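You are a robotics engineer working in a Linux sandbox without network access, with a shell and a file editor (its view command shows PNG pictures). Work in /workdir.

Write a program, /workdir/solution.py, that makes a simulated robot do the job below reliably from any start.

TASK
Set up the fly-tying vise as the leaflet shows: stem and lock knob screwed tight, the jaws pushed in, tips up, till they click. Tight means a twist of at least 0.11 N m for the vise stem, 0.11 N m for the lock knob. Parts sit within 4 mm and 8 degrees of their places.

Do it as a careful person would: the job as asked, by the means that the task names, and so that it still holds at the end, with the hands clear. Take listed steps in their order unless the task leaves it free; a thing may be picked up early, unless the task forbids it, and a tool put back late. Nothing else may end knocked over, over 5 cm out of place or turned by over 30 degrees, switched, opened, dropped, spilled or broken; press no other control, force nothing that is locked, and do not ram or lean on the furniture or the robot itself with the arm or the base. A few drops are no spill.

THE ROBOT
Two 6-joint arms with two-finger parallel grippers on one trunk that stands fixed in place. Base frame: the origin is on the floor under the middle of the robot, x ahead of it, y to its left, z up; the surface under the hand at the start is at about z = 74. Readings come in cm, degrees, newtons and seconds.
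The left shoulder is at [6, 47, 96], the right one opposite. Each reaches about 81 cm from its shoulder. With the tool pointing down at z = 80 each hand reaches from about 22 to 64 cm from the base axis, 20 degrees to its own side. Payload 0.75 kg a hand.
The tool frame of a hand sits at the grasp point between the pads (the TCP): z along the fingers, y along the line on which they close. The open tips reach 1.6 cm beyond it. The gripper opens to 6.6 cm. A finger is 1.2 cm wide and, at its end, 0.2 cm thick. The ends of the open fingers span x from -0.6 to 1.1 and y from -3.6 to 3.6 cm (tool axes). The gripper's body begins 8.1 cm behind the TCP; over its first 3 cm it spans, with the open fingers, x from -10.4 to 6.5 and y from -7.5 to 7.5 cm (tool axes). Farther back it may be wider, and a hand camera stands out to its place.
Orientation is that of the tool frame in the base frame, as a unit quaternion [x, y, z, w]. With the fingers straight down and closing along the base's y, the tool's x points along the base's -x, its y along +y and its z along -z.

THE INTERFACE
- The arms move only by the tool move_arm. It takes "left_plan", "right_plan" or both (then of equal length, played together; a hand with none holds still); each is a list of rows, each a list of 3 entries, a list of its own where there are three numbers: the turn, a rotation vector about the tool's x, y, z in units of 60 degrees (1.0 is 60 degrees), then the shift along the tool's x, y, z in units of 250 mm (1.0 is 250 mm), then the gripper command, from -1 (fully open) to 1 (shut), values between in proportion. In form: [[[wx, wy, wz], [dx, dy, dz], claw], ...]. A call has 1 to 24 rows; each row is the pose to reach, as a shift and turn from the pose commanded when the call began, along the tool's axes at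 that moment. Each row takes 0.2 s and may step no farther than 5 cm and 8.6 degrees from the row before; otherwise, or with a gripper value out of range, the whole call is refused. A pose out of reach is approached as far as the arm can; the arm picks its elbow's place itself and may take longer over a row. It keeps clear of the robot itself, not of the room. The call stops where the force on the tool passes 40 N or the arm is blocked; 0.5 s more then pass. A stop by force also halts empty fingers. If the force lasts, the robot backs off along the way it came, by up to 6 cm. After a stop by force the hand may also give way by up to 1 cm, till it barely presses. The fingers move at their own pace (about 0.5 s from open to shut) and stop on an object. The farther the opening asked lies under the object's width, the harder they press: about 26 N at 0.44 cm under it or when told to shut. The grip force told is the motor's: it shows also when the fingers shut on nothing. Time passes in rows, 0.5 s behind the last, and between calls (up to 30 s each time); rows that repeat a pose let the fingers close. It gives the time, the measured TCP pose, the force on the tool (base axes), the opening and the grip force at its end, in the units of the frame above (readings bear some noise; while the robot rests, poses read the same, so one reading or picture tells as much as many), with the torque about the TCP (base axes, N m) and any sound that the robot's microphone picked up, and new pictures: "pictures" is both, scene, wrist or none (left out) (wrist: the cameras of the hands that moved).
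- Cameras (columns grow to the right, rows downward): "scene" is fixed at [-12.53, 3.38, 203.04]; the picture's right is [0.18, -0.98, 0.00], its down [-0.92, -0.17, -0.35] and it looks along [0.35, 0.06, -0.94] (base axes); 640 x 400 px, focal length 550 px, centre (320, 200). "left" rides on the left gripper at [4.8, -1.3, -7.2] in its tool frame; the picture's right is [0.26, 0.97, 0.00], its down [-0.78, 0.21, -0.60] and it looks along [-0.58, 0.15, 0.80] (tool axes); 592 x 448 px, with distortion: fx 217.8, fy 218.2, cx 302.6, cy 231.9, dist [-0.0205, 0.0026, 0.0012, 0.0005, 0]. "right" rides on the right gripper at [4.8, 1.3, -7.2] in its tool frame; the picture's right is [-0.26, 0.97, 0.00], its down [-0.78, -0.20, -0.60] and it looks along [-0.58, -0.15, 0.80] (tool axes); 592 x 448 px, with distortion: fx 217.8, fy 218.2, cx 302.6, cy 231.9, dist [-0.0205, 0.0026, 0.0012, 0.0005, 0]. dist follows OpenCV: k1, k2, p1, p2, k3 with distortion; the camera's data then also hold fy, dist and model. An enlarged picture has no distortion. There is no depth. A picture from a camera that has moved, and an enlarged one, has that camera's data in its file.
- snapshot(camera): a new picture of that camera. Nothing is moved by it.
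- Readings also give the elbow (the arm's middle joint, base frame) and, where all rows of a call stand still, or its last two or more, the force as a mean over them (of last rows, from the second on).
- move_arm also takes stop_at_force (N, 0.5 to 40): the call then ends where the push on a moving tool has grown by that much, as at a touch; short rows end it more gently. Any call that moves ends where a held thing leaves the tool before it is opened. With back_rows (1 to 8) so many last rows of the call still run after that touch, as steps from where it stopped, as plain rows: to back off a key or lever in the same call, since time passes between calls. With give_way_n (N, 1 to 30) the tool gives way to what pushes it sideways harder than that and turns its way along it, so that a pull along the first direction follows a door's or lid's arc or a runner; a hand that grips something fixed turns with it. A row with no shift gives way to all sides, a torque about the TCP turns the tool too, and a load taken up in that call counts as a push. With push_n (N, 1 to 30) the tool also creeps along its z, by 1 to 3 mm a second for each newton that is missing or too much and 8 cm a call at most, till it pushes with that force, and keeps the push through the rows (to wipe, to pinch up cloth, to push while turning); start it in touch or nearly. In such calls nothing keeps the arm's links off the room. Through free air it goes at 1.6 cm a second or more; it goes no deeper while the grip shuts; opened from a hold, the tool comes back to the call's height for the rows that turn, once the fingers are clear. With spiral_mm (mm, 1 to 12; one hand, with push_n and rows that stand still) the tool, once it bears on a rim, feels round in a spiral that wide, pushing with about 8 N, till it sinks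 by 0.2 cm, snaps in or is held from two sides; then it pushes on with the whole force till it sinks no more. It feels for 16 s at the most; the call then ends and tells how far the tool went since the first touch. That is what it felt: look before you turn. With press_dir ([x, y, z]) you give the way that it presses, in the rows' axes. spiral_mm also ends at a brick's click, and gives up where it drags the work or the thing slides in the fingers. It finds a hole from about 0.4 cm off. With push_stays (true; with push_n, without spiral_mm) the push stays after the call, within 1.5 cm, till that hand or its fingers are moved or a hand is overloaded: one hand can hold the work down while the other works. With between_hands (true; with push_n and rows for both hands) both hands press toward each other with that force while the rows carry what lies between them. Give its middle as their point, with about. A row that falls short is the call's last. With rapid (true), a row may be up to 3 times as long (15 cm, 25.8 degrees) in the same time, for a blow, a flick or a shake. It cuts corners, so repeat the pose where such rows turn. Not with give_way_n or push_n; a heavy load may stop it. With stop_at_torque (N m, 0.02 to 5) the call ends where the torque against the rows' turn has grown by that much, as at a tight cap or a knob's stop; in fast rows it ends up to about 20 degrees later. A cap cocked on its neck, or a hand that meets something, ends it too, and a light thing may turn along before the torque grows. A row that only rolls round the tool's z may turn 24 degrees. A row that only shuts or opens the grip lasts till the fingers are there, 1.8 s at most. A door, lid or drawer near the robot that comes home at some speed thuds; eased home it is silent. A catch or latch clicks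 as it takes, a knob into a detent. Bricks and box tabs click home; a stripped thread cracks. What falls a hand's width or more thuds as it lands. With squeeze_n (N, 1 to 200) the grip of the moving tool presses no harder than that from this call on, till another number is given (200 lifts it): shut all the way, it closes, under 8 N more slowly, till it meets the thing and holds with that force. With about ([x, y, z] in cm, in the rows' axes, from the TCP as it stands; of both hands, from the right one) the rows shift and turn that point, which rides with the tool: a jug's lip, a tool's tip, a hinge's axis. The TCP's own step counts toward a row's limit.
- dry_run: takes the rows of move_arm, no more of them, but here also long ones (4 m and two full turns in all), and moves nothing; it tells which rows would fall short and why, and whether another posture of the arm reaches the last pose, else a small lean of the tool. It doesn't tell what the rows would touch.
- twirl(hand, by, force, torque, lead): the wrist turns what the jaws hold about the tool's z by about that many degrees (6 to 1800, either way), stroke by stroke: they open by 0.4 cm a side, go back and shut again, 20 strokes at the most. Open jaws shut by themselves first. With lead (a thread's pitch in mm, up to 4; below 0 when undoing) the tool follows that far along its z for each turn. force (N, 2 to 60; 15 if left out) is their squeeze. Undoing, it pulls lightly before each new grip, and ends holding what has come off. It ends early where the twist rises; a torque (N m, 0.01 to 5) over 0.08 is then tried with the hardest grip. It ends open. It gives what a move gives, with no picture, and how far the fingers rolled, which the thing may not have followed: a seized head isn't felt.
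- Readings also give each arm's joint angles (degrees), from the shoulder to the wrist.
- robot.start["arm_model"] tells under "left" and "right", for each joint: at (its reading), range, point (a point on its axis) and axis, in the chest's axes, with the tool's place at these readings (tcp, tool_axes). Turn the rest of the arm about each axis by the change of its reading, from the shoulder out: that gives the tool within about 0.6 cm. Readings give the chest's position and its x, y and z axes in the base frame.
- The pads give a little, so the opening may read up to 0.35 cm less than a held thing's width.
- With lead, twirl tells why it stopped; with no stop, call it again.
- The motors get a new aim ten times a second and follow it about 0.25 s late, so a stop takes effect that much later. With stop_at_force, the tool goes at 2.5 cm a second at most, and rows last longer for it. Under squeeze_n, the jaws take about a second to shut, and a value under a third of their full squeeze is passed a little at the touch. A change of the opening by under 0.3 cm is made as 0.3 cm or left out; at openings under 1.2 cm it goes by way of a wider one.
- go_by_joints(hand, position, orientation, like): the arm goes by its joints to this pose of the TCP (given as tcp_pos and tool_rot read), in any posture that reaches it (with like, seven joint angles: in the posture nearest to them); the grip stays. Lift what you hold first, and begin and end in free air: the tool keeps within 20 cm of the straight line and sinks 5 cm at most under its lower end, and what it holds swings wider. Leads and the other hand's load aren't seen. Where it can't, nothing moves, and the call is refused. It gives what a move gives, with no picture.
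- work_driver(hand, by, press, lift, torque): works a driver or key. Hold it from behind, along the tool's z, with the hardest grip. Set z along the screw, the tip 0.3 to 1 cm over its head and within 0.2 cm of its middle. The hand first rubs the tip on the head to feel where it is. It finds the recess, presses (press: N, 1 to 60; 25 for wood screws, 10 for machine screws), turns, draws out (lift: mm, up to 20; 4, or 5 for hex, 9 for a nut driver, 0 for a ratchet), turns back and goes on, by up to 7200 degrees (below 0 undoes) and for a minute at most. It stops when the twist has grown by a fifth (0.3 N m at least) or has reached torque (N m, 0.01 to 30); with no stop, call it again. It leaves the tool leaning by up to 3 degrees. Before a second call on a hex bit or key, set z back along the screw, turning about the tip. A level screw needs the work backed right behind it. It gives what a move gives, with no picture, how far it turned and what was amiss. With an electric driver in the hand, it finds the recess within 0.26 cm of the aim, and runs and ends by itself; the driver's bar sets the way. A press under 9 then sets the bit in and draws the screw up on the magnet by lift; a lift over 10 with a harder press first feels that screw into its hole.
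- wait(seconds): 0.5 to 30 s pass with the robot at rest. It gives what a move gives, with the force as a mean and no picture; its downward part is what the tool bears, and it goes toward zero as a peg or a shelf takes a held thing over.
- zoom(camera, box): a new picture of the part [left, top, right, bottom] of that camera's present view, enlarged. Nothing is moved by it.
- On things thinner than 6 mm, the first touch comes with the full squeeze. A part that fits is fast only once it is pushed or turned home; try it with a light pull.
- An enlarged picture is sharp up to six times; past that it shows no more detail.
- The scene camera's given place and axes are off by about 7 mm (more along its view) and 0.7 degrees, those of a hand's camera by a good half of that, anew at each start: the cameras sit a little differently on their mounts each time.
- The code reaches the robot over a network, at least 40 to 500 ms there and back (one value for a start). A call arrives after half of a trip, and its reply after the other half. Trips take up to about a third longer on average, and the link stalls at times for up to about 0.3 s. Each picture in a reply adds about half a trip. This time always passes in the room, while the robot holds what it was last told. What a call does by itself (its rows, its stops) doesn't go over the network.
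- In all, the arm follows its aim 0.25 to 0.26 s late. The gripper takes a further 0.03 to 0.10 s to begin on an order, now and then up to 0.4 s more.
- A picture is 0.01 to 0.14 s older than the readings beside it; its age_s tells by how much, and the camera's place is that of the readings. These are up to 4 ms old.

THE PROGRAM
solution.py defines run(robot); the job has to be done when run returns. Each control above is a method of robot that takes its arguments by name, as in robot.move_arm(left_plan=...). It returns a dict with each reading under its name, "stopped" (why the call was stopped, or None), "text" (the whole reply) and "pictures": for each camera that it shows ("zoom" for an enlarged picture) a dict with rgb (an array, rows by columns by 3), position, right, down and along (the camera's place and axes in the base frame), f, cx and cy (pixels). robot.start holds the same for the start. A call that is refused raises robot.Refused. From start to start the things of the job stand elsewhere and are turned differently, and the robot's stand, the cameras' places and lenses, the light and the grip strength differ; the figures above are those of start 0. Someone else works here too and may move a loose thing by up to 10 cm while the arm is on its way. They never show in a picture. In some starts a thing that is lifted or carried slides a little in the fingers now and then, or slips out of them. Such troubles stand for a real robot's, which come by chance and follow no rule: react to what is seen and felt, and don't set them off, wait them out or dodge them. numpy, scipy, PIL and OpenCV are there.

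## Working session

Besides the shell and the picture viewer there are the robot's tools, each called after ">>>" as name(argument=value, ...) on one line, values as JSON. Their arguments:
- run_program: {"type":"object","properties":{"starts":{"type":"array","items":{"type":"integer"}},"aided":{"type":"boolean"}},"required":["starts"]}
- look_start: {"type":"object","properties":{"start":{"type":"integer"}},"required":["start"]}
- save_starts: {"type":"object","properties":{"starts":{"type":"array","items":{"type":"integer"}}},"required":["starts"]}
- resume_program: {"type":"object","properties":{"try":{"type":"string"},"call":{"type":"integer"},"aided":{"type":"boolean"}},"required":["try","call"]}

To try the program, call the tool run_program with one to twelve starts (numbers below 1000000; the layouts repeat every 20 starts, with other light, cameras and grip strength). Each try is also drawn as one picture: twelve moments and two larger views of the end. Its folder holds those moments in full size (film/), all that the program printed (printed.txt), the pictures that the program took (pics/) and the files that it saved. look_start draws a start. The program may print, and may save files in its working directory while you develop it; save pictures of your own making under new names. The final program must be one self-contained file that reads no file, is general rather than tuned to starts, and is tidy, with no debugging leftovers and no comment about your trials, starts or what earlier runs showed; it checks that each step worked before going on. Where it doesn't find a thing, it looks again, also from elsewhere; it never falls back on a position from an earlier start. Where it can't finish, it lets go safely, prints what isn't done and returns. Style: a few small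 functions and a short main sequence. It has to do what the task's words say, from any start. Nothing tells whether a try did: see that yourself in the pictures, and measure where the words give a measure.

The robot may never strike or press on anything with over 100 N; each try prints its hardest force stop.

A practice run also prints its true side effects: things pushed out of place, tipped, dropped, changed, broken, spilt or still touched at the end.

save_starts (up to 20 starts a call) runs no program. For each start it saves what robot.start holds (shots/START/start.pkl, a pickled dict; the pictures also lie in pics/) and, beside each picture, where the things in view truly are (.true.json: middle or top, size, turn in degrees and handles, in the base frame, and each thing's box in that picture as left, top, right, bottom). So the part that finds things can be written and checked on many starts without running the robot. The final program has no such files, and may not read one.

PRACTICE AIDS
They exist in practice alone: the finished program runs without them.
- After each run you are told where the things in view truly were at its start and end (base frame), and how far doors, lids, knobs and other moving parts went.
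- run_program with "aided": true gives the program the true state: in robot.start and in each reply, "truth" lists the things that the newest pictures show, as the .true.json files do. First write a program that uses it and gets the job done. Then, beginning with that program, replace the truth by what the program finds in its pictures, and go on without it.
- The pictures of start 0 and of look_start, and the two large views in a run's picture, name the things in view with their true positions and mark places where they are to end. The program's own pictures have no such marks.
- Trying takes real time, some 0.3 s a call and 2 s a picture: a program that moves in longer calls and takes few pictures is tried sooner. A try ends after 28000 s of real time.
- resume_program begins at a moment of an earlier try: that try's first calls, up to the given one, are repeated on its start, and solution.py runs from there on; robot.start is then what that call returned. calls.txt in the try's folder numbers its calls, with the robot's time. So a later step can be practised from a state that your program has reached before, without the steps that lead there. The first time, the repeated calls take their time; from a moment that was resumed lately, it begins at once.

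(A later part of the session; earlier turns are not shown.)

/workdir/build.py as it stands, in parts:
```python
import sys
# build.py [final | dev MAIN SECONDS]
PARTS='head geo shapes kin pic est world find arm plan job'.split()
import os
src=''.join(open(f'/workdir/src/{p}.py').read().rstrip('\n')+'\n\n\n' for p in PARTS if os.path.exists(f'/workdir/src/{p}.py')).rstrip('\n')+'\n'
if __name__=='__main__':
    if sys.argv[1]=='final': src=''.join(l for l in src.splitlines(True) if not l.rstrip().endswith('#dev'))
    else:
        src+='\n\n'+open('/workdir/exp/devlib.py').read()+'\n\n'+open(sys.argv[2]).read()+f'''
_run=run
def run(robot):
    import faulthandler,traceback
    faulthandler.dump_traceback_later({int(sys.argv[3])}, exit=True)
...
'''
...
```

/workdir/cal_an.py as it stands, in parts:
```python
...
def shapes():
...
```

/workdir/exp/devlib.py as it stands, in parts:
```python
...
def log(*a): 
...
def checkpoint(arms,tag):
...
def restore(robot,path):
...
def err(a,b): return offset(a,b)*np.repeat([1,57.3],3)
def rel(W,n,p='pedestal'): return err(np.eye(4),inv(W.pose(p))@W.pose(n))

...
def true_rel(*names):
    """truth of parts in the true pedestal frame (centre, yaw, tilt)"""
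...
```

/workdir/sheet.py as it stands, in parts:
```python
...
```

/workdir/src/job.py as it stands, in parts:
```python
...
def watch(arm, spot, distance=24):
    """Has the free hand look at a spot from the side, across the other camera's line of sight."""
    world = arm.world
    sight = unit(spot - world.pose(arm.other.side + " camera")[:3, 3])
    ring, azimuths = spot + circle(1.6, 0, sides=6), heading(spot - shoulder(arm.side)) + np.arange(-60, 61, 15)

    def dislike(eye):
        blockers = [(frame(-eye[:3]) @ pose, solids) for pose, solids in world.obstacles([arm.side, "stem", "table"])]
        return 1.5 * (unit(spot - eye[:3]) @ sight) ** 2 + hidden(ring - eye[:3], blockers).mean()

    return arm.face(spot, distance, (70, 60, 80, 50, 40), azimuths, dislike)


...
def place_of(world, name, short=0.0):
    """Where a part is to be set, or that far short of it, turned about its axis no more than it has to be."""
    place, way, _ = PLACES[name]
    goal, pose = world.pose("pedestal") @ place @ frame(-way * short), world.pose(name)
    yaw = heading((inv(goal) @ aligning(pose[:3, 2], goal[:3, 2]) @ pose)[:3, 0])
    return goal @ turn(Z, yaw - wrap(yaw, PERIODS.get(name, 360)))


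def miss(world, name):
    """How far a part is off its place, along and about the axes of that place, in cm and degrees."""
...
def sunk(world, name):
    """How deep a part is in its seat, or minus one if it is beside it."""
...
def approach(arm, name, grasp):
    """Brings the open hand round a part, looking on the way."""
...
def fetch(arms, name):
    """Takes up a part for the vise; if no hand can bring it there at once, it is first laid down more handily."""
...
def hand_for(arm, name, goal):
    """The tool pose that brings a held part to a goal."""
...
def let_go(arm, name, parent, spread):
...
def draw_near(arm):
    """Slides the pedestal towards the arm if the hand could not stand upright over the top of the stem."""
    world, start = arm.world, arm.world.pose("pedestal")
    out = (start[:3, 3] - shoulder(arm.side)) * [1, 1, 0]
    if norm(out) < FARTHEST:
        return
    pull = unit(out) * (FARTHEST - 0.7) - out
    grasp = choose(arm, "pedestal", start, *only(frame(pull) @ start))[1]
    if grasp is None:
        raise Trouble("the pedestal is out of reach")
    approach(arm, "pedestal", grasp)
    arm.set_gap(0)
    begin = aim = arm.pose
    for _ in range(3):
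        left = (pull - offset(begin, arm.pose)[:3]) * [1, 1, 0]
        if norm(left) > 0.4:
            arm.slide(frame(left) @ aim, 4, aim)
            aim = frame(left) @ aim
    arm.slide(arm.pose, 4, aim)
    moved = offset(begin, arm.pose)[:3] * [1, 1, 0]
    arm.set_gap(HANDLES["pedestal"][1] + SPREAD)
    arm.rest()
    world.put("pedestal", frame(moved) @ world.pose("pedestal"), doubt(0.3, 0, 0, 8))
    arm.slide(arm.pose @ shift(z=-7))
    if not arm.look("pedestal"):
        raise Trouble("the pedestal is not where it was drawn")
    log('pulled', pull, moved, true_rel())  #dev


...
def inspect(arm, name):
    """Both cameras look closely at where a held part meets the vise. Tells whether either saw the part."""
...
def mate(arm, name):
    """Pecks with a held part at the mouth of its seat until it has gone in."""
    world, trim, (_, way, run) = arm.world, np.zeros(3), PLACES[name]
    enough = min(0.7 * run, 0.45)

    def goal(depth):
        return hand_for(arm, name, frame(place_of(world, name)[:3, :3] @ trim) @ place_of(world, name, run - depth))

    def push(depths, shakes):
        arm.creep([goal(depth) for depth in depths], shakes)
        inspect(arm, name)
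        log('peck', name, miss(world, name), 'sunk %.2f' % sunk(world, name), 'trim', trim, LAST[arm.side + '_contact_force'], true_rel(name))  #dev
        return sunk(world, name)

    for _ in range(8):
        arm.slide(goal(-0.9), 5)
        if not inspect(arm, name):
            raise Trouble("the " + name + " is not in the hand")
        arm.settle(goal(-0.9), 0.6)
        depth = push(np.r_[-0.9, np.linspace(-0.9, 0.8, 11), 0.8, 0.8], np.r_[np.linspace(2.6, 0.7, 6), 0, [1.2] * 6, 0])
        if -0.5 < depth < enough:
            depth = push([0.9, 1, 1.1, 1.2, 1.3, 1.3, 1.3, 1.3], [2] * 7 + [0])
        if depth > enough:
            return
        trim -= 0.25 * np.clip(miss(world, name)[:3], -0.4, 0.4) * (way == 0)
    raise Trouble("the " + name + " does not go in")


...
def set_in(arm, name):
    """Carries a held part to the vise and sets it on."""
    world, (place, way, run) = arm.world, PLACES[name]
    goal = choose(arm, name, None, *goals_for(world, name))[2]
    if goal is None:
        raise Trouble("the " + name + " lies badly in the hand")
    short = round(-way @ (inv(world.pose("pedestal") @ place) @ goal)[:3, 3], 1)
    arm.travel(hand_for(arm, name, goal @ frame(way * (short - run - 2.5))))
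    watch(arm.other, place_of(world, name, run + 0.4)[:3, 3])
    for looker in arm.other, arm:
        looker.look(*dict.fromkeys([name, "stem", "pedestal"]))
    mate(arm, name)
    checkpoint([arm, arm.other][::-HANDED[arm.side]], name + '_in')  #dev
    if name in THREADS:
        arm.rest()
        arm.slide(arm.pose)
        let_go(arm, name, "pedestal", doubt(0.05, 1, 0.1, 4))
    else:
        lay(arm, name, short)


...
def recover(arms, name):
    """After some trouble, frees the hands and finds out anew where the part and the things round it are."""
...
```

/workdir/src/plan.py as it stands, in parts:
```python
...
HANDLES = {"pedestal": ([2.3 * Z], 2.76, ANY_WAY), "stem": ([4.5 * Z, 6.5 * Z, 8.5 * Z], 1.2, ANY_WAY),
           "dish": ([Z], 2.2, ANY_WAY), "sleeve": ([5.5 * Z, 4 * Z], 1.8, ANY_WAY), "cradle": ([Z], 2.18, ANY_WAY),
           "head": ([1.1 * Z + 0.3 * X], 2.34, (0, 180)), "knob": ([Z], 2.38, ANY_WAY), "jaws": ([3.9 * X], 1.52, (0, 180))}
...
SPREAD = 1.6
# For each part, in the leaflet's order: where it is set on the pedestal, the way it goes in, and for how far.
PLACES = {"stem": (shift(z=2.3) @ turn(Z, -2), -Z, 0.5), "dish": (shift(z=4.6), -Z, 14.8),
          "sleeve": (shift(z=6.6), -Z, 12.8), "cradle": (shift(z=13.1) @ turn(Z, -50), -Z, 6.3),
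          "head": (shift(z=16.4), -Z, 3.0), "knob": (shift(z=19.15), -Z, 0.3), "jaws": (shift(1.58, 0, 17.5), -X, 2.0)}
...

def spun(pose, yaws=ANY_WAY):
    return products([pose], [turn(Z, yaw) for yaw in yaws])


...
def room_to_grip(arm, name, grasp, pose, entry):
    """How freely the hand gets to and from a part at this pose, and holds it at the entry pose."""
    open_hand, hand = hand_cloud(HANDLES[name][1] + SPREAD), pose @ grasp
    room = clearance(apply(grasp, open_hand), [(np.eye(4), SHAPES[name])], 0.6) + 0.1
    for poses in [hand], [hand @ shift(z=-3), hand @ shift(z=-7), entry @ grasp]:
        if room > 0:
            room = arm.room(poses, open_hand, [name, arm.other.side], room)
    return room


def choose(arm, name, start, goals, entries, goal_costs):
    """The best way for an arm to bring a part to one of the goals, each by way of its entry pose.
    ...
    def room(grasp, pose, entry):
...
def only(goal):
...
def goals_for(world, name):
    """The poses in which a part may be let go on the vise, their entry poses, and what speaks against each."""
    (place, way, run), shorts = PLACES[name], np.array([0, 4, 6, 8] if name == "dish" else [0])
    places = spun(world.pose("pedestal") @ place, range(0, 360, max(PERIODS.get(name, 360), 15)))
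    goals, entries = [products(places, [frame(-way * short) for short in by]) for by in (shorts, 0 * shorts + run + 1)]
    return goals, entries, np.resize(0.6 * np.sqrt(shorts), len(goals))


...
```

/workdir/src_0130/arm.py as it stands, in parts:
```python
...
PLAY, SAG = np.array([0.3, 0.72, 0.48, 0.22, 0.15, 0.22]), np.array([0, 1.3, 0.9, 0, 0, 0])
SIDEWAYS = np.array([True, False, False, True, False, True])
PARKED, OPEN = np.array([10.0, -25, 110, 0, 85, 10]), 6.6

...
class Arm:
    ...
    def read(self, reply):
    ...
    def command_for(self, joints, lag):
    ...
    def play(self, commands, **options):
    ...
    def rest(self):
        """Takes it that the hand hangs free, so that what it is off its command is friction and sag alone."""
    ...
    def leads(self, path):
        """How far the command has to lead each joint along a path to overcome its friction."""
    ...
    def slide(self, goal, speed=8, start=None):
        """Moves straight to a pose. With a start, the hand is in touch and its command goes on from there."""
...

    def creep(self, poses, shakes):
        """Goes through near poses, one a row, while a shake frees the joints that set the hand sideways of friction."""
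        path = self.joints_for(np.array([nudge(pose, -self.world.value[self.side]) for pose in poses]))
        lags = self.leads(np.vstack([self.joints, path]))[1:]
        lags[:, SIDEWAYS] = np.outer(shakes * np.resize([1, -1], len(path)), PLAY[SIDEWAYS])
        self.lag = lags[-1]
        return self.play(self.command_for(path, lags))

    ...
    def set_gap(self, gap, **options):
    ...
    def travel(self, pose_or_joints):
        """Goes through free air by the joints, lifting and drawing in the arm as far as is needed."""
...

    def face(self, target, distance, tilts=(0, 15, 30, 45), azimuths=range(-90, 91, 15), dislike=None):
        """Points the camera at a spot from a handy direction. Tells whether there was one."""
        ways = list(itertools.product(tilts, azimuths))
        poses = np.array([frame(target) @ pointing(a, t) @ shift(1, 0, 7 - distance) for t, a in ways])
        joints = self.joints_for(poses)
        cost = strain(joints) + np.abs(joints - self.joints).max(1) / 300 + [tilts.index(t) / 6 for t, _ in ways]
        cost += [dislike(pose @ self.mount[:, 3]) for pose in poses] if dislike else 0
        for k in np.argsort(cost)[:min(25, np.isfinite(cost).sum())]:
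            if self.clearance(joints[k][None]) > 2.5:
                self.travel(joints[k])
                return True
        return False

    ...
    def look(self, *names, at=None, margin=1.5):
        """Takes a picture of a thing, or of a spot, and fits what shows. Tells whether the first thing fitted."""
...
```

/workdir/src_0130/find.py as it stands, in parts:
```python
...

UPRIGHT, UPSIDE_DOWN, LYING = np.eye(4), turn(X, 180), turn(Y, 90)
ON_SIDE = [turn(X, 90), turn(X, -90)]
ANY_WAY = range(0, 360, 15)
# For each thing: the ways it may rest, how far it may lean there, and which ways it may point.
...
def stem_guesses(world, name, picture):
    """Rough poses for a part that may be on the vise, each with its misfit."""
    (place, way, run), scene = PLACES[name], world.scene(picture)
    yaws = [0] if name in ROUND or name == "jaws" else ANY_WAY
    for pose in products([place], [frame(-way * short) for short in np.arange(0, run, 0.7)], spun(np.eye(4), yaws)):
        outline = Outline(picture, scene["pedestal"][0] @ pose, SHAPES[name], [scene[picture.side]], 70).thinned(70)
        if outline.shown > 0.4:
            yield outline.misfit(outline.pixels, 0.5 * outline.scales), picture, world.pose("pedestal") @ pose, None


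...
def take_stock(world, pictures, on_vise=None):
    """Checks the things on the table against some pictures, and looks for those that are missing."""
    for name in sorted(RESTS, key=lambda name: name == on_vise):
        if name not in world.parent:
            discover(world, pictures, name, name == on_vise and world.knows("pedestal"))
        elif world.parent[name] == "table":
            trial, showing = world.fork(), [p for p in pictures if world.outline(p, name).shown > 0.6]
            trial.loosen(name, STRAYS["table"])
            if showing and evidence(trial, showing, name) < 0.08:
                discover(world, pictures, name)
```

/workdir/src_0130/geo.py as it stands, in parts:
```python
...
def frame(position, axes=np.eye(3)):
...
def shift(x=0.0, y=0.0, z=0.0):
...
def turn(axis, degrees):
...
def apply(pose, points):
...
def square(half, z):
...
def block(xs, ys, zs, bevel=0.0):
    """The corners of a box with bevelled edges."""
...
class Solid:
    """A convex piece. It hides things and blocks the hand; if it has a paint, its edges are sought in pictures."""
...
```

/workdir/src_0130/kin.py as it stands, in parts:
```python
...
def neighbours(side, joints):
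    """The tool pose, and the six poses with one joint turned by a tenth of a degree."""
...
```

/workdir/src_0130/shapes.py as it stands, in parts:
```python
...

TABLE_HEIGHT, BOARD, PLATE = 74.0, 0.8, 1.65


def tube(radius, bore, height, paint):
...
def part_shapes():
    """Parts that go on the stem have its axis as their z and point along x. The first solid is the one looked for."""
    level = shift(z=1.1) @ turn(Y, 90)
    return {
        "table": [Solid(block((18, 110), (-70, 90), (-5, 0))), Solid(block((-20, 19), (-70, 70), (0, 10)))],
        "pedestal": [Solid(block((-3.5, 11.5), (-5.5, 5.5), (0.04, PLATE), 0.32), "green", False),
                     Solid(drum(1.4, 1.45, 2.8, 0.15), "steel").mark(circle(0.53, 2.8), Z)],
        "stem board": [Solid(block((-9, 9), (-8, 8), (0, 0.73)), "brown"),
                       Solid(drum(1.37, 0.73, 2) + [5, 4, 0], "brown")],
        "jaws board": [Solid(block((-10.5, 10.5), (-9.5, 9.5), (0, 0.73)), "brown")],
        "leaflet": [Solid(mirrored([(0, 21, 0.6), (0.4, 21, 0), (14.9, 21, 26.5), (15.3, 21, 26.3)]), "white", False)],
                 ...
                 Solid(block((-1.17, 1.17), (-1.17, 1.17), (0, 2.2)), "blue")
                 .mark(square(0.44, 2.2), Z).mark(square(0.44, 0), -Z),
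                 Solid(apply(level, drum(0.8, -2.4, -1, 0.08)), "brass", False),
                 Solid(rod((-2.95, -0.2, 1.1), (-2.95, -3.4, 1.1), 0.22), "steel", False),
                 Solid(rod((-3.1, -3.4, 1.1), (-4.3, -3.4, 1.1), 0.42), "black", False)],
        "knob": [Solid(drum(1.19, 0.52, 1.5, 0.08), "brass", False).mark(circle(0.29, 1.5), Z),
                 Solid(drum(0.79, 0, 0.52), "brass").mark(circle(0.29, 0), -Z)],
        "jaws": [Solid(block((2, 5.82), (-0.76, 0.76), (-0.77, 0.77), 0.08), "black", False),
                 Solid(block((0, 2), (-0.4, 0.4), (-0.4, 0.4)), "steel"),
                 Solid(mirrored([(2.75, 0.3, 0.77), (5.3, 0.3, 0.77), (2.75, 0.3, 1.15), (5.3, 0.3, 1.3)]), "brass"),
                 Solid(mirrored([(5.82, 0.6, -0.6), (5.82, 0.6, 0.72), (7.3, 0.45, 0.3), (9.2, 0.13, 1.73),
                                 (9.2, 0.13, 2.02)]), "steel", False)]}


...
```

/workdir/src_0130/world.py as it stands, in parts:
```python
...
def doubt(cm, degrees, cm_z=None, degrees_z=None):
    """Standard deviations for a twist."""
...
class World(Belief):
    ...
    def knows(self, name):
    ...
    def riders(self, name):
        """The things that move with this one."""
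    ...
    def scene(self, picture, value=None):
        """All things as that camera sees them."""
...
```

```bash
cd /workdir
python3 - <<'E'
p='src/arm.py'; s=open(p).read()
s=s.replace('''SIDEWAYS = np.array([True, False, False, True, False, True])
''','''STIFFNESS, SIDEWAYS = np.array([1.3, 3.5, 4.0, 0.8, 1.4, 0.5]), np.array([True, False, False, True, False, True])
''')
s=s.replace('''    def creep(self, poses, shakes):
        """Goes through near poses, one a row, while a shake frees the joints that set the hand sideways of friction."""
''','''    def lean(self, forces):
        """How far the commands have to lead the soft joints for the hand to push with these forces."""
        here, *others = neighbours(self.side, self.joints)
        return np.dot(forces, np.transpose([(other - here)[:3, 3] for other in others])) / np.radians(10) / STIFFNESS

    def creep(self, poses, shakes, forces=0 * Z):
        """Goes through near poses, one a row, while a shake frees the joints that set the hand sideways of friction."""
''')
s=s.replace("return self.play(self.command_for(path, lags))","return self.play(self.command_for(path, lags) + self.lean(forces))")
open(p,'w').write(s)
p='src/shapes.py'; s=open(p).read()
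s=s.replace('Solid(block((0, 2), (-0.4, 0.4), (-0.4, 0.4)), "steel"),','Solid(apply(LYING, np.vstack([square(0.29, 0), square(0.4, 0.14), square(0.4, 2)])), "steel"),')
s=s.replace("level = shift(z=1.1) @ turn(Y, 90)","level = shift(z=1.1) @ LYING").replace("TABLE_HEIGHT, BOARD, PLATE = 74.0, 0.8, 1.65\n","TABLE_HEIGHT, BOARD, PLATE = 74.0, 0.8, 1.65\nUPRIGHT, UPSIDE_DOWN, LYING, ON_SIDE = np.eye(4), turn(X, 180), turn(Y, 90), [turn(X, 90), turn(X, -90)]\n")
open(p,'w').write(s)
p='src/find.py'; s=open(p).read()
s=s.replace("UPRIGHT, UPSIDE_DOWN, LYING = np.eye(4), turn(X, 180), turn(Y, 90)\nON_SIDE = [turn(X, 90), turn(X, -90)]\n","")
open(p,'w').write(s)
p='src/job.py'; s=open(p).read()
s=s.replace('''    def push(depths, shakes):
        arm.creep([goal(depth) for depth in depths], shakes)''','''    def push(depths, shakes, newtons):
        arm.creep([goal(depth) for depth in depths], shakes, np.outer(newtons, place_of(world, name)[:3, :3] @ way))''')
s=s.replace('''push(np.r_[-0.9, np.linspace(-0.9, 0.8, 11), 0.8, 0.8], np.r_[np.linspace(2.6, 0.7, 6), 0, [1.2] * 6, 0])''','''push(np.minimum(np.arange(14) * 0.15 - 1, 0.25), np.r_[np.linspace(2.6, 0.7, 6), 0, [1.2] * 6, 0],
                     np.clip(np.arange(14) * 1.5 - 12, 0, 4))''')
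s=s.replace('''push([0.9, 1, 1.1, 1.2, 1.3, 1.3, 1.3, 1.3], [2] * 7 + [0])''','''push([0.3] * 8, [2] * 7 + [0], np.linspace(4, 7, 8))''')
open(p,'w').write(s)
E
cat > exp/jaws1.py <<'E'
def run(robot):
    arms=restore(robot,'/workdir/runs/023_start1/ck_jaws.pkl'); W=arms[0].world; L,R=arms
    for a in arms: a.travel(PARKED)
    W.value['dish']=shift(z=4.6)@turn(Z,20); W.value['cradle']=shift(z=13.1)@turn(Z,-16); W.value['knob']=shift(z=18.55)
    fetch(arms,'jaws'); checkpoint(arms,'held')
    arm=L; name='jaws'; place,way,run=PLACES[name]
    arm.travel(hand_for(arm,name,place_of(W,name,run+2.5)))
    watch(arm.other,place_of(W,name,run+.4)[:3,3])
    for looker in R,L: looker.look('jaws','head','pedestal')
    log(rel(W,'head'),true_rel('head'))
    checkpoint(arms,'near')
    mate(arm,name); checkpoint(arms,'in')
    for f in 3,4,5,6,7,8:
        d=sunk(W,name); ax=place_of(W,name)[:3,:3]@way
        arm.creep([hand_for(arm,name,place_of(W,name,run-d-.3))]*8,[1.5]*7+[0],f*ax); inspect(arm,name)
        log('push',f,miss(W,name),LAST['left_contact_force'],true_rel(name,'head'))
    checkpoint(arms,'deep')
E
python3 build.py dev exp/jaws1.py 900
```

```text
(no output)
```

>>> resume_program(try="runs/023_start1", call=523, aided=true)

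```text
start 1: the program ran to its end; ended at 835 s after 91 calls; force stops 0; side effects: vise jaws is still touched; picture: runs/028_start1/film.png
truly, at the start (base frame, cm): vise pedestal middle [40.5, 14.0, 75.4], turned -98.0 degrees; clippings dish middle [37.4, 36.7, 75.8], turned 117.0 degrees; spacer sleeve middle [34.5, 0.9, 77.2], turned -72.0 degrees; bobbin cradle middle [52.6, 26.3, 76.1], turned 100.0 degrees; rotary head middle [37.0, -6.9, 75.9], turned 77.0 degrees; vise stem middle [44.5, -14.8, 83.8], turned -88.0 degrees; lock knob middle [45.1, -1.4, 75.5], turned -99.0 degrees; vise jaws middle [44.2, 41.6, 77.2], turned 77.0 degrees; vise stem board middle [40.3, -9.9, 75.0], turned -88.0 degrees; vise jaws board middle [38.1, 41.6, 74.9], turned -84.0 degrees; leaflet middle [66.6, 13.6, 87.3], turned -90.0 degrees
truly, at the end (base frame, cm): vise pedestal middle [37.8, 9.4, 75.5], turned -95.0 degrees; clippings dish middle [36.6, 9.0, 79.7], turned -77.0 degrees; spacer sleeve middle [37.4, 5.2, 83.9], turned -171.0 degrees; bobbin cradle middle [39.8, 10.8, 89.5], turned -113.0 degrees; rotary head middle [38.7, 4.7, 91.5], turned -95.0 degrees; vise stem middle [37.4, 5.3, 84.7], turned 1.0 degrees; lock knob middle [37.4, 5.1, 93.3], turned -100.0 degrees; vise jaws middle [38.5, 13.3, 92.0], turned 43.0 degrees; vise stem board middle [40.3, -10.0, 75.0], turned -88.0 degrees; leaflet middle [66.6, 13.6, 87.3], turned -90.0 degrees; vise jaws board middle [38.1, 41.6, 74.9], turned -84.0 degrees
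Traceback (most recent call last):
  File "solution.py", line 1700, in run
    try: _run(Logged(robot))
         ~~~~^^^^^^^^^^^^^^^
  File "solution.py", line 1689, in run
    mate(arm,name); checkpoint(arms,'in')
    ~~~~^^^^^^^^^^
  File "solution.py", line 1405, in mate
    raise Trouble("the " + name + " does not go in")
<run_path>.Trouble: the jaws does not go in
wall 143 cpu 32
```

```bash
cd /workdir; grep -v '] look' runs/028_start1/log.txt | cut -c1-260
```

```text
[525 723s] plan jaws left 1.19 [3.7  0.   1.15] tilt 0
[536 740s] grip jaws 1.52 [-3.75  0.28  0.94]
[538 741s] CHECKPOINT held
[542 748s] [ 0.03  0.01 16.3   0.25 -0.27  8.66]  TRUE ped (37.8 9.5 75.4; -95.0) head [-0.1  -1.36 17.4 ] yaw 26 tilt 90
[542 748s] CHECKPOINT near
[548 756s] peck jaws [ 2.12 -0.26 -0.02  0.68 -0.2   0.45] sunk -0.12 trim [0. 0. 0.] [-1.0, 6.7, 0.9]  TRUE ped (37.8 9.5 75.4; -95.0) jaws [ 8.34 -0.22 18.1 ] yaw -94 tilt 90
[551 760s] peck jaws [ 2.14 -0.26 -0.01  0.31  0.62  0.32] sunk -0.14 trim [0. 0. 0.] [2.9, 4.6, -0.9]  TRUE ped (37.8 9.5 75.5; -95.0) jaws [ 8.14 -0.24 18.1 ] yaw -61 tilt 91
[557 767s] peck jaws [ 2.12 -0.22  0.15  0.05 -0.16  0.37] sunk -0.12 trim [0.   0.06 0.  ] [-2.8, 9.0, -0.1]  TRUE ped (37.8 9.5 75.4; -95.0) jaws [ 8.34 -0.22 18.3 ] yaw -121 tilt 90
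[560 770s] peck jaws [ 2.18 -0.25  0.15 -0.24  0.4   0.57] sunk -0.18 trim [0.   0.06 0.  ] [0.9, 8.7, 2.6]  TRUE ped (37.8 9.5 75.5; -95.0) jaws [ 8.04 -0.25 18.2 ] yaw -62 tilt 90
[566 778s] peck jaws [ 2.15 -0.11  0.15 -0.54  0.11  1.04] sunk -0.15 trim [ 0.    0.13 -0.04] [-2.3, 8.7, -0.9]  TRUE ped (37.8 9.5 75.4; -95.0) jaws [ 8.24 -0.23 18.2 ] yaw -60 tilt 90
[569 782s] peck jaws [ 2.11 -0.2   0.2   0.24  0.59  0.38] sunk -0.11 trim [ 0.    0.13 -0.04] [-2.2, 10.5, 2.4]  TRUE ped (37.8 9.5 75.6; -95.0) jaws [ 7.84 -0.27 18.2 ] yaw -49 tilt 91
[575 789s] peck jaws [ 2.11  0.09  0.04 -0.07  0.14  0.37] sunk -0.11 trim [ 0.    0.18 -0.08] [-2.3, 9.3, 0.9]  TRUE ped (37.8 9.5 75.4; -95.0) jaws [ 8.22 -0.03 18.  ] yaw -132 tilt 90
[578 792s] peck jaws [ 2.1   0.07  0.08 -0.82  0.18 -0.17] sunk -0.10 trim [ 0.    0.18 -0.08] [-0.2, 9.4, 1.8]  TRUE ped (37.8 9.5 75.5; -95.0) jaws [ 7.92 -0.06 18.  ] yaw 101 tilt 90
[584 800s] peck jaws [ 2.13 -0.22 -0.21  0.05  0.78  0.32] sunk -0.13 trim [ 0.    0.16 -0.1 ] [-2.2, 8.1, -1.5]  TRUE ped (37.8 9.5 75.4; -95.0) jaws [ 8.25 -0.33 17.6 ] yaw -32 tilt 91
[587 803s] peck jaws [ 2.1  -0.26 -0.36 -0.04 -2.62  1.23] sunk -1.00 trim [ 0.    0.16 -0.1 ] [-1.4, 9.9, -1.8]  TRUE ped (37.8 9.5 75.4; -95.0) jaws [ 8.15 -0.34 17.7 ] yaw -127 tilt 90
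[593 810s] peck jaws [ 2.15 -0.01  0.26 -0.27  1.71 -0.03] sunk -0.15 trim [ 0.    0.23 -0.01] [-0.1, 8.6, 0.5]  TRUE ped (37.8 9.5 75.4; -95.0) jaws [ 8.24 -0.23 18.1 ] yaw -4 tilt 92
[596 814s] peck jaws [ 2.18 -0.04  0.36 -0.49  0.46 -0.12] sunk -0.18 trim [ 0.    0.23 -0.01] [-0.2, 8.9, 0.3]  TRUE ped (37.8 9.5 75.5; -95.0) jaws [ 7.84 -0.27 18.2 ] yaw -30 tilt 91
[602 821s] peck jaws [ 2.07 -0.04 -0.11 -0.04 -2.21  0.51] sunk -0.07 trim [ 0.    0.24 -0.1 ] [-2.8, 10.2, -0.6]  TRUE ped (37.8 9.5 75.4; -95.0) jaws [ 8.14 -0.24 18.1 ] yaw -123 tilt 90
[605 824s] peck jaws [ 2.19  0.03  0.09  0.04  1.72 -0.16] sunk -0.19 trim [ 0.    0.24 -0.1 ] [2.3, 5.9, -2.6]  TRUE ped (37.8 9.5 75.4; -95.0) jaws [ 8.13 -0.14 17.9 ] yaw -23 tilt 92
[611 832s] peck jaws [ 2.13 -0.23  0.01 -0.97 -0.46  0.34] sunk -0.13 trim [ 0.    0.23 -0.13] [-0.7, 8.0, -0.3]  TRUE ped (37.8 9.5 75.4; -95.0) jaws [ 8.15 -0.34 18.  ] yaw 158 tilt 90
[614 835s] peck jaws [ 2.27 -0.2   0.06 -0.55  0.92  0.57] sunk -0.27 trim [ 0.    0.23 -0.13] [1.1, 7.8, 2.3]  TRUE ped (37.8 9.4 75.5; -95.0) jaws [ 7.95 -0.36 18.  ] yaw -42 tilt 91
```

```bash
cd /workdir; python3 - <<'E'
p='src/plan.py'; s=open(p).read()
a=s.index("# For each part, in the leaflet"); b=s.index("def spun")
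s=s[:a]+'''# For each part, in the leaflet's order: where it is set on its host, the way it goes in, and for how far.
PLACES = {"stem": (shift(z=2.3) @ turn(Z, -6), -Z, 0.5), "dish": (shift(z=4.6), -Z, 14.8),
          "sleeve": (shift(z=6.6), -Z, 12.8), "cradle": (shift(z=13.1) @ turn(Z, -50), -Z, 6.3),
          "head": (shift(z=14.6), -Z, 3.0), "knob": (shift(z=17.35), -Z, 0.3), "jaws": (shift(1.58, 0, 1.1), -X, 2.0)}
HOSTS = {name: "pedestal" for name in PLACES} | {"head": "stem", "knob": "stem", "jaws": "head"}
PERIODS = {"stem": 90, "sleeve": 1, "knob": 1}


def seat(world, name):
    return world.pose(HOSTS[name]) @ PLACES[name][0]


'''+s[b:]
s=s.replace('''(place, way, run), shorts = PLACES[name], np.array([0, 4, 6, 8] if name == "dish" else [0])
    places = spun(world.pose("pedestal") @ place, range''','''(_, way, run), shorts = PLACES[name], np.array([0, 4, 6, 8] if name == "dish" else [0])
    places = spun(seat(world, name), range''')
open(p,'w').write(s)
p='src/job.py'; s=open(p).read()
s=s.replace('''    place, way, _ = PLACES[name]
    goal, pose = world.pose("pedestal") @ place @ frame(-way * short), world.pose(name)''','''    goal, pose = seat(world, name) @ frame(-PLACES[name][1] * short), world.pose(name)''')
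s=s.replace('world, (place, way, run) = arm.world, PLACES[name]\n    goal = choose','world, (_, way, run) = arm.world, PLACES[name]\n    goal = choose').replace('(inv(world.pose("pedestal") @ place) @ goal)','(inv(seat(world, name)) @ goal)')
open(p,'w').write(s)
p='src/find.py'; s=open(p).read()
s=s.replace('''    (place, way, run), scene = PLACES[name], world.scene(picture)
''','''    (place, way, run), scene = PLACES[name], world.scene(picture)
    host = HOSTS[name]
''').replace('scene["pedestal"][0] @ pose','scene[host][0] @ pose').replace('picture, world.pose("pedestal") @ pose, None','picture, world.pose(host) @ pose, None').replace('name == on_vise and world.knows("pedestal")','name == on_vise and world.knows(HOSTS.get(name, ""))')
open(p,'w').write(s)
E
python3 build.py dev exp/jaws1.py 900
```

```text
(no output)
```

>>> resume_program(try="runs/023_start1", call=523, aided=true)

```text
start 1: the program ran to its end; ended at 789 s after 55 calls; force stops 0; side effects: vise jaws is still touched; picture: runs/029_start1/film.png
truly, at the start (base frame, cm): vise pedestal middle [40.5, 14.0, 75.4], turned -98.0 degrees; clippings dish middle [37.4, 36.7, 75.8], turned 117.0 degrees; spacer sleeve middle [34.5, 0.9, 77.2], turned -72.0 degrees; bobbin cradle middle [52.6, 26.3, 76.1], turned 100.0 degrees; rotary head middle [37.0, -6.9, 75.9], turned 77.0 degrees; vise stem middle [44.5, -14.8, 83.8], turned -88.0 degrees; lock knob middle [45.1, -1.4, 75.5], turned -99.0 degrees; vise jaws middle [44.2, 41.6, 77.2], turned 77.0 degrees; vise stem board middle [40.3, -9.9, 75.0], turned -88.0 degrees; vise jaws board middle [38.1, 41.6, 74.9], turned -84.0 degrees; leaflet middle [66.6, 13.6, 87.3], turned -90.0 degrees
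truly, at the end (base frame, cm): vise pedestal middle [37.8, 9.4, 75.9], turned -95.0 degrees; clippings dish middle [36.4, 8.7, 80.0], turned -74.0 degrees; spacer sleeve middle [37.4, 4.8, 84.0], turned -168.0 degrees; bobbin cradle middle [39.5, 10.2, 89.9], turned -111.0 degrees; rotary head middle [38.7, 4.0, 91.6], turned -94.0 degrees; vise stem middle [37.4, 4.8, 84.8], turned 4.0 degrees; lock knob middle [37.3, 4.2, 93.4], turned -98.0 degrees; vise jaws middle [37.0, 10.6, 92.5], turned -86.0 degrees; vise stem board middle [40.3, -10.0, 75.0], turned -88.0 degrees; leaflet middle [66.6, 13.6, 87.3], turned -90.0 degrees; vise jaws board middle [38.1, 41.6, 74.9], turned -84.0 degrees
wall 96 cpu 19
```

```bash
cd /workdir; grep -v '] look' runs/029_start1/log.txt | cut -c1-290
```

```text
[525 723s] plan jaws left 1.18 [3.7  0.   1.15] tilt 0
[533 734s] grip jaws 1.52 [-3.59 -0.    1.01]
[535 735s] CHECKPOINT held
[539 742s] [-0.03 -0.06 16.21 -0.11  0.02  8.59]  TRUE ped (37.8 9.5 75.4; -95.0) head [-0.1  -1.36 17.4 ] yaw 26 tilt 90
[539 742s] CHECKPOINT near
[545 750s] peck jaws [ 2.14 -0.6  -0.05 -0.78 -0.82  0.58] sunk -1.00 trim [0. 0. 0.] [-2.0, 8.6, -1.0]  TRUE ped (37.8 9.5 75.4; -95.0) jaws [ 8.16  0.66 17.9 ] yaw 170 tilt 89
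[551 757s] peck jaws [ 2.02 -0.4   0.   -0.31 -1.05  0.37] sunk -1.00 trim [0.   0.1  0.01] [-3.8, 7.9, 0.1]  TRUE ped (37.8 9.5 75.4; -95.0) jaws [ 8.14  0.86 18.1 ] yaw -90 tilt 90
[557 765s] peck jaws [ 1.97 -0.02  0.11  0.01 -0.89  0.09] sunk 0.03 trim [0.   0.2  0.01] [-2.1, 7.5, -1.9]  TRUE ped (37.8 9.5 75.4; -95.0) jaws [ 7.91  1.25 18.1 ] yaw -154 tilt 89
[560 768s] peck jaws [ 1.22  0.01  0.06 -0.02  0.83  0.1 ] sunk 0.78 trim [0.   0.2  0.01] [5.3, -0.1, -5.6]  TRUE ped (37.8 9.5 75.4; -95.0) jaws [ 7.31  1.19 18.  ] yaw 17 tilt 91
[560 768s] CHECKPOINT in
[563 771s] push 3 [ 0.75  0.01  0.08 -0.15  0.28 -0.43] [-2.1, 3.2, -3.3]  TRUE ped (37.8 9.5 75.4; -95.0) jaws [ 6.82  1.05 18.  ] yaw 64 tilt 90 head [-0.1  -1.36 17.4 ] yaw 171 tilt 90
[566 774s] push 4 [ 0.21 -0.    0.08 -0.32  0.31 -0.22] [-0.6, 4.0, -3.3]  TRUE ped (37.8 9.5 75.4; -95.0) jaws [ 6.32  1.01 18.  ] yaw 56 tilt 90 head [-0.1  -1.36 17.4 ] yaw 159 tilt 90
[569 778s] push 5 [ 0.14 -0.04  0.09 -0.01  0.08 -0.19] [-3.0, 7.8, -0.7]  TRUE ped (37.8 9.5 75.4; -95.0) jaws [ 6.23  0.9  18.1 ] yaw -133 tilt 90 head [-0.2  -1.37 17.4 ] yaw -171 tilt 90
[572 781s] push 6 [ 0.09 -0.06  0.01  0.32  0.91  0.02] [-3.5, 7.7, 4.1]  TRUE ped (37.8 9.5 75.6; -95.0) jaws [ 5.72  0.95 18.2 ] yaw -124 tilt 90 head [-0.59 -1.41 17.5 ] yaw -178 tilt 88
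[575 785s] push 7 [ 0.04 -0.06 -0.02  0.41  0.94 -0.11] [-5.5, 11.3, -0.2]  TRUE ped (37.8 9.4 75.7; -95.0) jaws [ 5.52  0.94 18.3 ] yaw -154 tilt 89 head [-0.9  -1.33 17.5 ] yaw -179 tilt 87
[578 788s] push 8 [ 0.04 -0.06 -0.01  0.21  1.19 -0.14] [-1.4, 8.4, 1.4]  TRUE ped (37.8 9.4 75.9; -95.0) jaws [ 5.13  0.9  18.5 ] yaw -171 tilt 87 head [-1.3  -1.37 17.6 ] yaw -179 tilt 86
[578 788s] CHECKPOINT deep
```

```bash
cd /workdir
python3 - <<'E'
p='src/arm.py'; s=open(p).read()
s=s.replace('''        lags = self.leads(np.vstack([self.joints, path]))[1:]
        lags[:, SIDEWAYS] = np.outer(shakes * np.resize([1, -1], len(path)), PLAY[SIDEWAYS])
''','''        lags = self.leads(np.vstack([self.joints, path]))[1:]
        onward = np.clip(12 * np.diff(path, axis=0, prepend=path[:1]), -1, 1)
        lags[:, SIDEWAYS] = (PLAY * (onward + (shakes * np.resize([1, -1], len(path)))[:, None]))[:, SIDEWAYS]
''')
s=s.replace('''    def face(self''','''    def park(self):
        if not self.world.riders(self.side):
            self.travel(PARKED)

    def face(self''')
open(p,'w').write(s)
p='src/plan.py'; s=open(p).read()
s=s.replace("room = arm.room(poses, open_hand, [name, arm.other.side], room)","room = arm.room(poses, open_hand, [name] + [arm.other.side] * (not arm.world.riders(arm.other.side)), room)")
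open(p,'w').write(s)
p='src/job.py'; s=open(p).read()
s=s.replace('''    world = arm.world
    arm.other.travel(PARKED)
    arm.set_gap(HANDLES''','''    world = arm.world
    arm.other.park()
    arm.set_gap(HANDLES''')
s=s.replace("trim -= 0.25 * np.clip(miss(world, name)[:3], -0.4, 0.4)","trim -= 0.35 * np.clip(miss(world, name)[:3], -0.6, 0.6)")
open(p,'w').write(s)
E
cat > exp/jaws1.py <<'E'
def run(robot):
    arms=restore(robot,'/workdir/runs/023_start1/ck_jaws.pkl'); W=arms[0].world; L,R=arms
    for a in arms: a.travel(PARKED)
    W.value['dish']=shift(z=4.6)@turn(Z,20); W.value['cradle']=shift(z=13.1)@turn(Z,-16); W.value['knob']=shift(z=18.55)
    fetch(arms,'jaws'); checkpoint(arms,'held')
    arm=L; name='jaws'; place,way,run=PLACES[name]
    arm.travel(hand_for(arm,name,place_of(W,name,run+2.5)))
    watch(arm.other,place_of(W,name,run+.4)[:3,3])
    for looker in R,L: looker.look('jaws','head','pedestal')
    log(rel(W,'head'),true_rel('head'))
    checkpoint(arms,'near')
    mate(arm,name); checkpoint(arms,'in')
    ax=place_of(W,name)[:3,:3]@way
    for f in 3,3,3,3:
        d=sunk(W,name)
        arm.creep([hand_for(arm,name,place_of(W,name,max(0,run-d-.5)))]*8,[1.5]*7+[0],f*ax); inspect(arm,name)
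        log('push',f,miss(W,name),LAST['left_contact_force'],true_rel(name,'head'))
        if sunk(W,name)>1.65: break
    c,g,_=choose(R,'sleeve',W.pose('sleeve'),*only(W.pose('sleeve'))); log('holder',c,g)
    approach(R,'sleeve',g); R.set_gap(0); R.rest(); hp=R.pose; log('held',R.gap,true_rel(name,'head'))
    jp=hand_for(arm,name,place_of(W,name))
    for f in range(6,31,2):
        R.creep([hp]*4,np.zeros(4),-1.25*f*ax); fr=LAST['right_contact_force']
        r=L.creep([jp]*6,[1.5]*5+[0],f*ax); L.look(name,'head',at=W.pose(name)[:3,3],margin=4)
        log('push',f,miss(W,name),LAST['left_contact_force'],fr,'L',err(jp,L.pose),'R',err(hp,R.pose),'in hand',W.value[name][:3,3],true_rel(name,'head'))
        if 'click' in r['text']: log(r['text'],list(r)); break
    for g in np.arange(f-4,0,-4).tolist()+[0]:
        L.creep([jp]*3,np.zeros(3),g*ax); R.creep([hp]*3,np.zeros(3),-1.25*g*ax)
    let_go(L,name,'head',doubt(.1,1)); R.set_gap(3.4); R.rest(); R.slide(R.pose@shift(z=-7)); R.look('jaws','head')
    log('end',miss(W,name),true_rel(name,'head','dish','cradle'))
E
python3 build.py dev exp/jaws1.py 900
```

```text
(no output)
```

>>> resume_program(try="runs/023_start1", call=523, aided=true)

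```text
start 1: the program ran to its end; ended at 735 s after 11 calls; force stops 0; side effects: none; picture: runs/030_start1/film.png
truly, at the start (base frame, cm): vise pedestal middle [40.5, 14.0, 75.4], turned -98.0 degrees; clippings dish middle [37.4, 36.7, 75.8], turned 117.0 degrees; spacer sleeve middle [34.5, 0.9, 77.2], turned -72.0 degrees; bobbin cradle middle [52.6, 26.3, 76.1], turned 100.0 degrees; rotary head middle [37.0, -6.9, 75.9], turned 77.0 degrees; vise stem middle [44.5, -14.8, 83.8], turned -88.0 degrees; lock knob middle [45.1, -1.4, 75.5], turned -99.0 degrees; vise jaws middle [44.2, 41.6, 77.2], turned 77.0 degrees; vise stem board middle [40.3, -9.9, 75.0], turned -88.0 degrees; vise jaws board middle [38.1, 41.6, 74.9], turned -84.0 degrees; leaflet middle [66.6, 13.6, 87.3], turned -90.0 degrees
truly, at the end (base frame, cm): vise pedestal middle [37.8, 9.5, 75.4], turned -95.0 degrees; clippings dish middle [36.4, 9.1, 79.6], turned -75.0 degrees; spacer sleeve middle [37.4, 5.5, 83.9], turned -168.0 degrees; bobbin cradle middle [39.6, 11.3, 89.3], turned -111.0 degrees; rotary head middle [38.8, 5.3, 91.4], turned 111.0 degrees; vise stem middle [37.4, 5.6, 84.6], turned 4.0 degrees; lock knob middle [37.4, 5.6, 93.3], turned -98.0 degrees; vise jaws middle [44.3, 41.7, 77.2], turned 78.0 degrees; vise jaws board middle [38.1, 41.6, 74.9], turned -84.0 degrees; leaflet middle [66.6, 13.6, 87.3], turned -90.0 degrees
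Traceback (most recent call last):
  File "solution.py", line 1723, in run
    try: _run(Logged(robot))
         ~~~~^^^^^^^^^^^^^^^
  File "solution.py", line 1692, in run
    fetch(arms,'jaws'); checkpoint(arms,'held')
    ~~~~~^^^^^^^^^^^^^
  File "solution.py", line 1313, in fetch
    arm.slide(shift(z=3) @ arm.pose)
    ~~~~~~~~~^^^^^^^^^^^^^^^^^^^^^^^
  File "solution.py", line 920, in slide
    return self.follow(path, speed, touching=start is not None)
           ~~~~~~~~~~~^^^^^^^^^^^^^^^^^^^^^^^^^^^^^^^^^^^^^^^^^
  File "solution.py", line 905, in follow
    self.play(part)
    ~~~~~~~~~^^^^^^
  File "solution.py", line 1681, in play
    r=_play(self,commands,**k)
  File "solution.py", line 878, in play
    raise Trouble(f"the {self.side} arm was stopped: {reply['stopped']}")
<run_path>.Trouble: the left arm was stopped: stopped in row 3 (left hand): the held thing left the tool; the commanded pose is now the measured one
wall 12 cpu 2
```

```bash
cd /workdir; grep -v '] look' runs/030_start1/log.txt | cut -c1-390
```

```text
[525 723s] plan jaws left 1.18 [3.7  0.   1.15] tilt 0
[533 734s] grip jaws 1.52 [-3.61 -0.02  1.2 ]
[534 735s]    ! move_arm stopped in row 3 (left hand): the held thing left the tool; the commanded pose is now the measured one ['stopped in row 3 (left hand): the held thing left the tool; the commanded pose is now the measured one']
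```

```bash
cd /workdir; python3 - <<'E'
p='exp/jaws1.py'; s=open(p).read()
s=s.replace("    fetch(arms,'jaws'); checkpoint","""    for _ in range(3):
        try: fetch(arms,'jaws'); break
        except Trouble as t: log(t,L.gap); recover(arms,'jaws')
    checkpoint""")
open(p,'w').write(s)
E
python3 build.py dev exp/jaws1.py 900; tail -5 runs/030_start1/calls.txt; python3 sheet.py v/a.png 2 0.9 runs/030_start1/L*.jpg runs/030_start1/film/11*
```

```text
530 729.5 s zoom
531 731.0 s move_arm
532 733.0 s move_arm
533 734.0 s move_arm
534 735.3 s move_arm
```

>>> resume_program(try="runs/023_start1", call=523, aided=true)

```text
start 1: the program ran to its end; ended at 824 s after 75 calls; force stops 0; side effects: vise sleeve is still touched; vise cradle is still touched; vise jaws is still touched; picture: runs/031_start1/film.png
truly, at the start (base frame, cm): vise pedestal middle [40.5, 14.0, 75.4], turned -98.0 degrees; clippings dish middle [37.4, 36.7, 75.8], turned 117.0 degrees; spacer sleeve middle [34.5, 0.9, 77.2], turned -72.0 degrees; bobbin cradle middle [52.6, 26.3, 76.1], turned 100.0 degrees; rotary head middle [37.0, -6.9, 75.9], turned 77.0 degrees; vise stem middle [44.5, -14.8, 83.8], turned -88.0 degrees; lock knob middle [45.1, -1.4, 75.5], turned -99.0 degrees; vise jaws middle [44.2, 41.6, 77.2], turned 77.0 degrees; vise stem board middle [40.3, -9.9, 75.0], turned -88.0 degrees; vise jaws board middle [38.1, 41.6, 74.9], turned -84.0 degrees; leaflet middle [66.6, 13.6, 87.3], turned -90.0 degrees
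truly, at the end (base frame, cm): vise pedestal middle [37.8, 9.4, 75.8], turned -95.0 degrees; clippings dish middle [36.4, 8.8, 79.9], turned -74.0 degrees; spacer sleeve middle [37.4, 4.9, 84.1], turned -179.0 degrees; bobbin cradle middle [42.2, 8.2, 90.3], turned -143.0 degrees; rotary head middle [38.8, 4.2, 91.5], turned -92.0 degrees; vise stem middle [37.4, 4.9, 84.8], turned 4.0 degrees; lock knob middle [37.4, 4.4, 93.4], turned -98.0 degrees; vise jaws middle [37.1, 10.6, 92.5], turned -64.0 degrees; vise stem board middle [40.3, -10.0, 75.0], turned -88.0 degrees; leaflet middle [66.6, 13.6, 87.3], turned -90.0 degrees; vise jaws board middle [38.1, 41.6, 74.9], turned -84.0 degrees
Traceback (most recent call last):
  File "solution.py", line 1726, in run
    try: _run(Logged(robot))
         ~~~~^^^^^^^^^^^^^^^
  File "solution.py", line 1713, in run
    R.creep([hp]*4,np.zeros(4),-1.25*f*ax); fr=LAST['right_contact_force']
    ~~~~~~~^^^^^^^^^^^^^^^^^^^^^^^^^^^^^^^
  File "solution.py", line 934, in creep
    return self.play(self.command_for(path, lags) + self.lean(forces))
           ~~~~~~~~~^^^^^^^^^^^^^^^^^^^^^^^^^^^^^^^^^^^^^^^^^^^^^^^^^^
  File "solution.py", line 1681, in play
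    r=_play(self,commands,**k)
  File "solution.py", line 878, in play
    raise Trouble(f"the {self.side} arm was stopped: {reply['stopped']}")
<run_path>.Trouble: the right arm was stopped: stopped in row 3 (right hand): the arm was blocked; the commanded pose is now the measured one
wall 152 cpu 24
```

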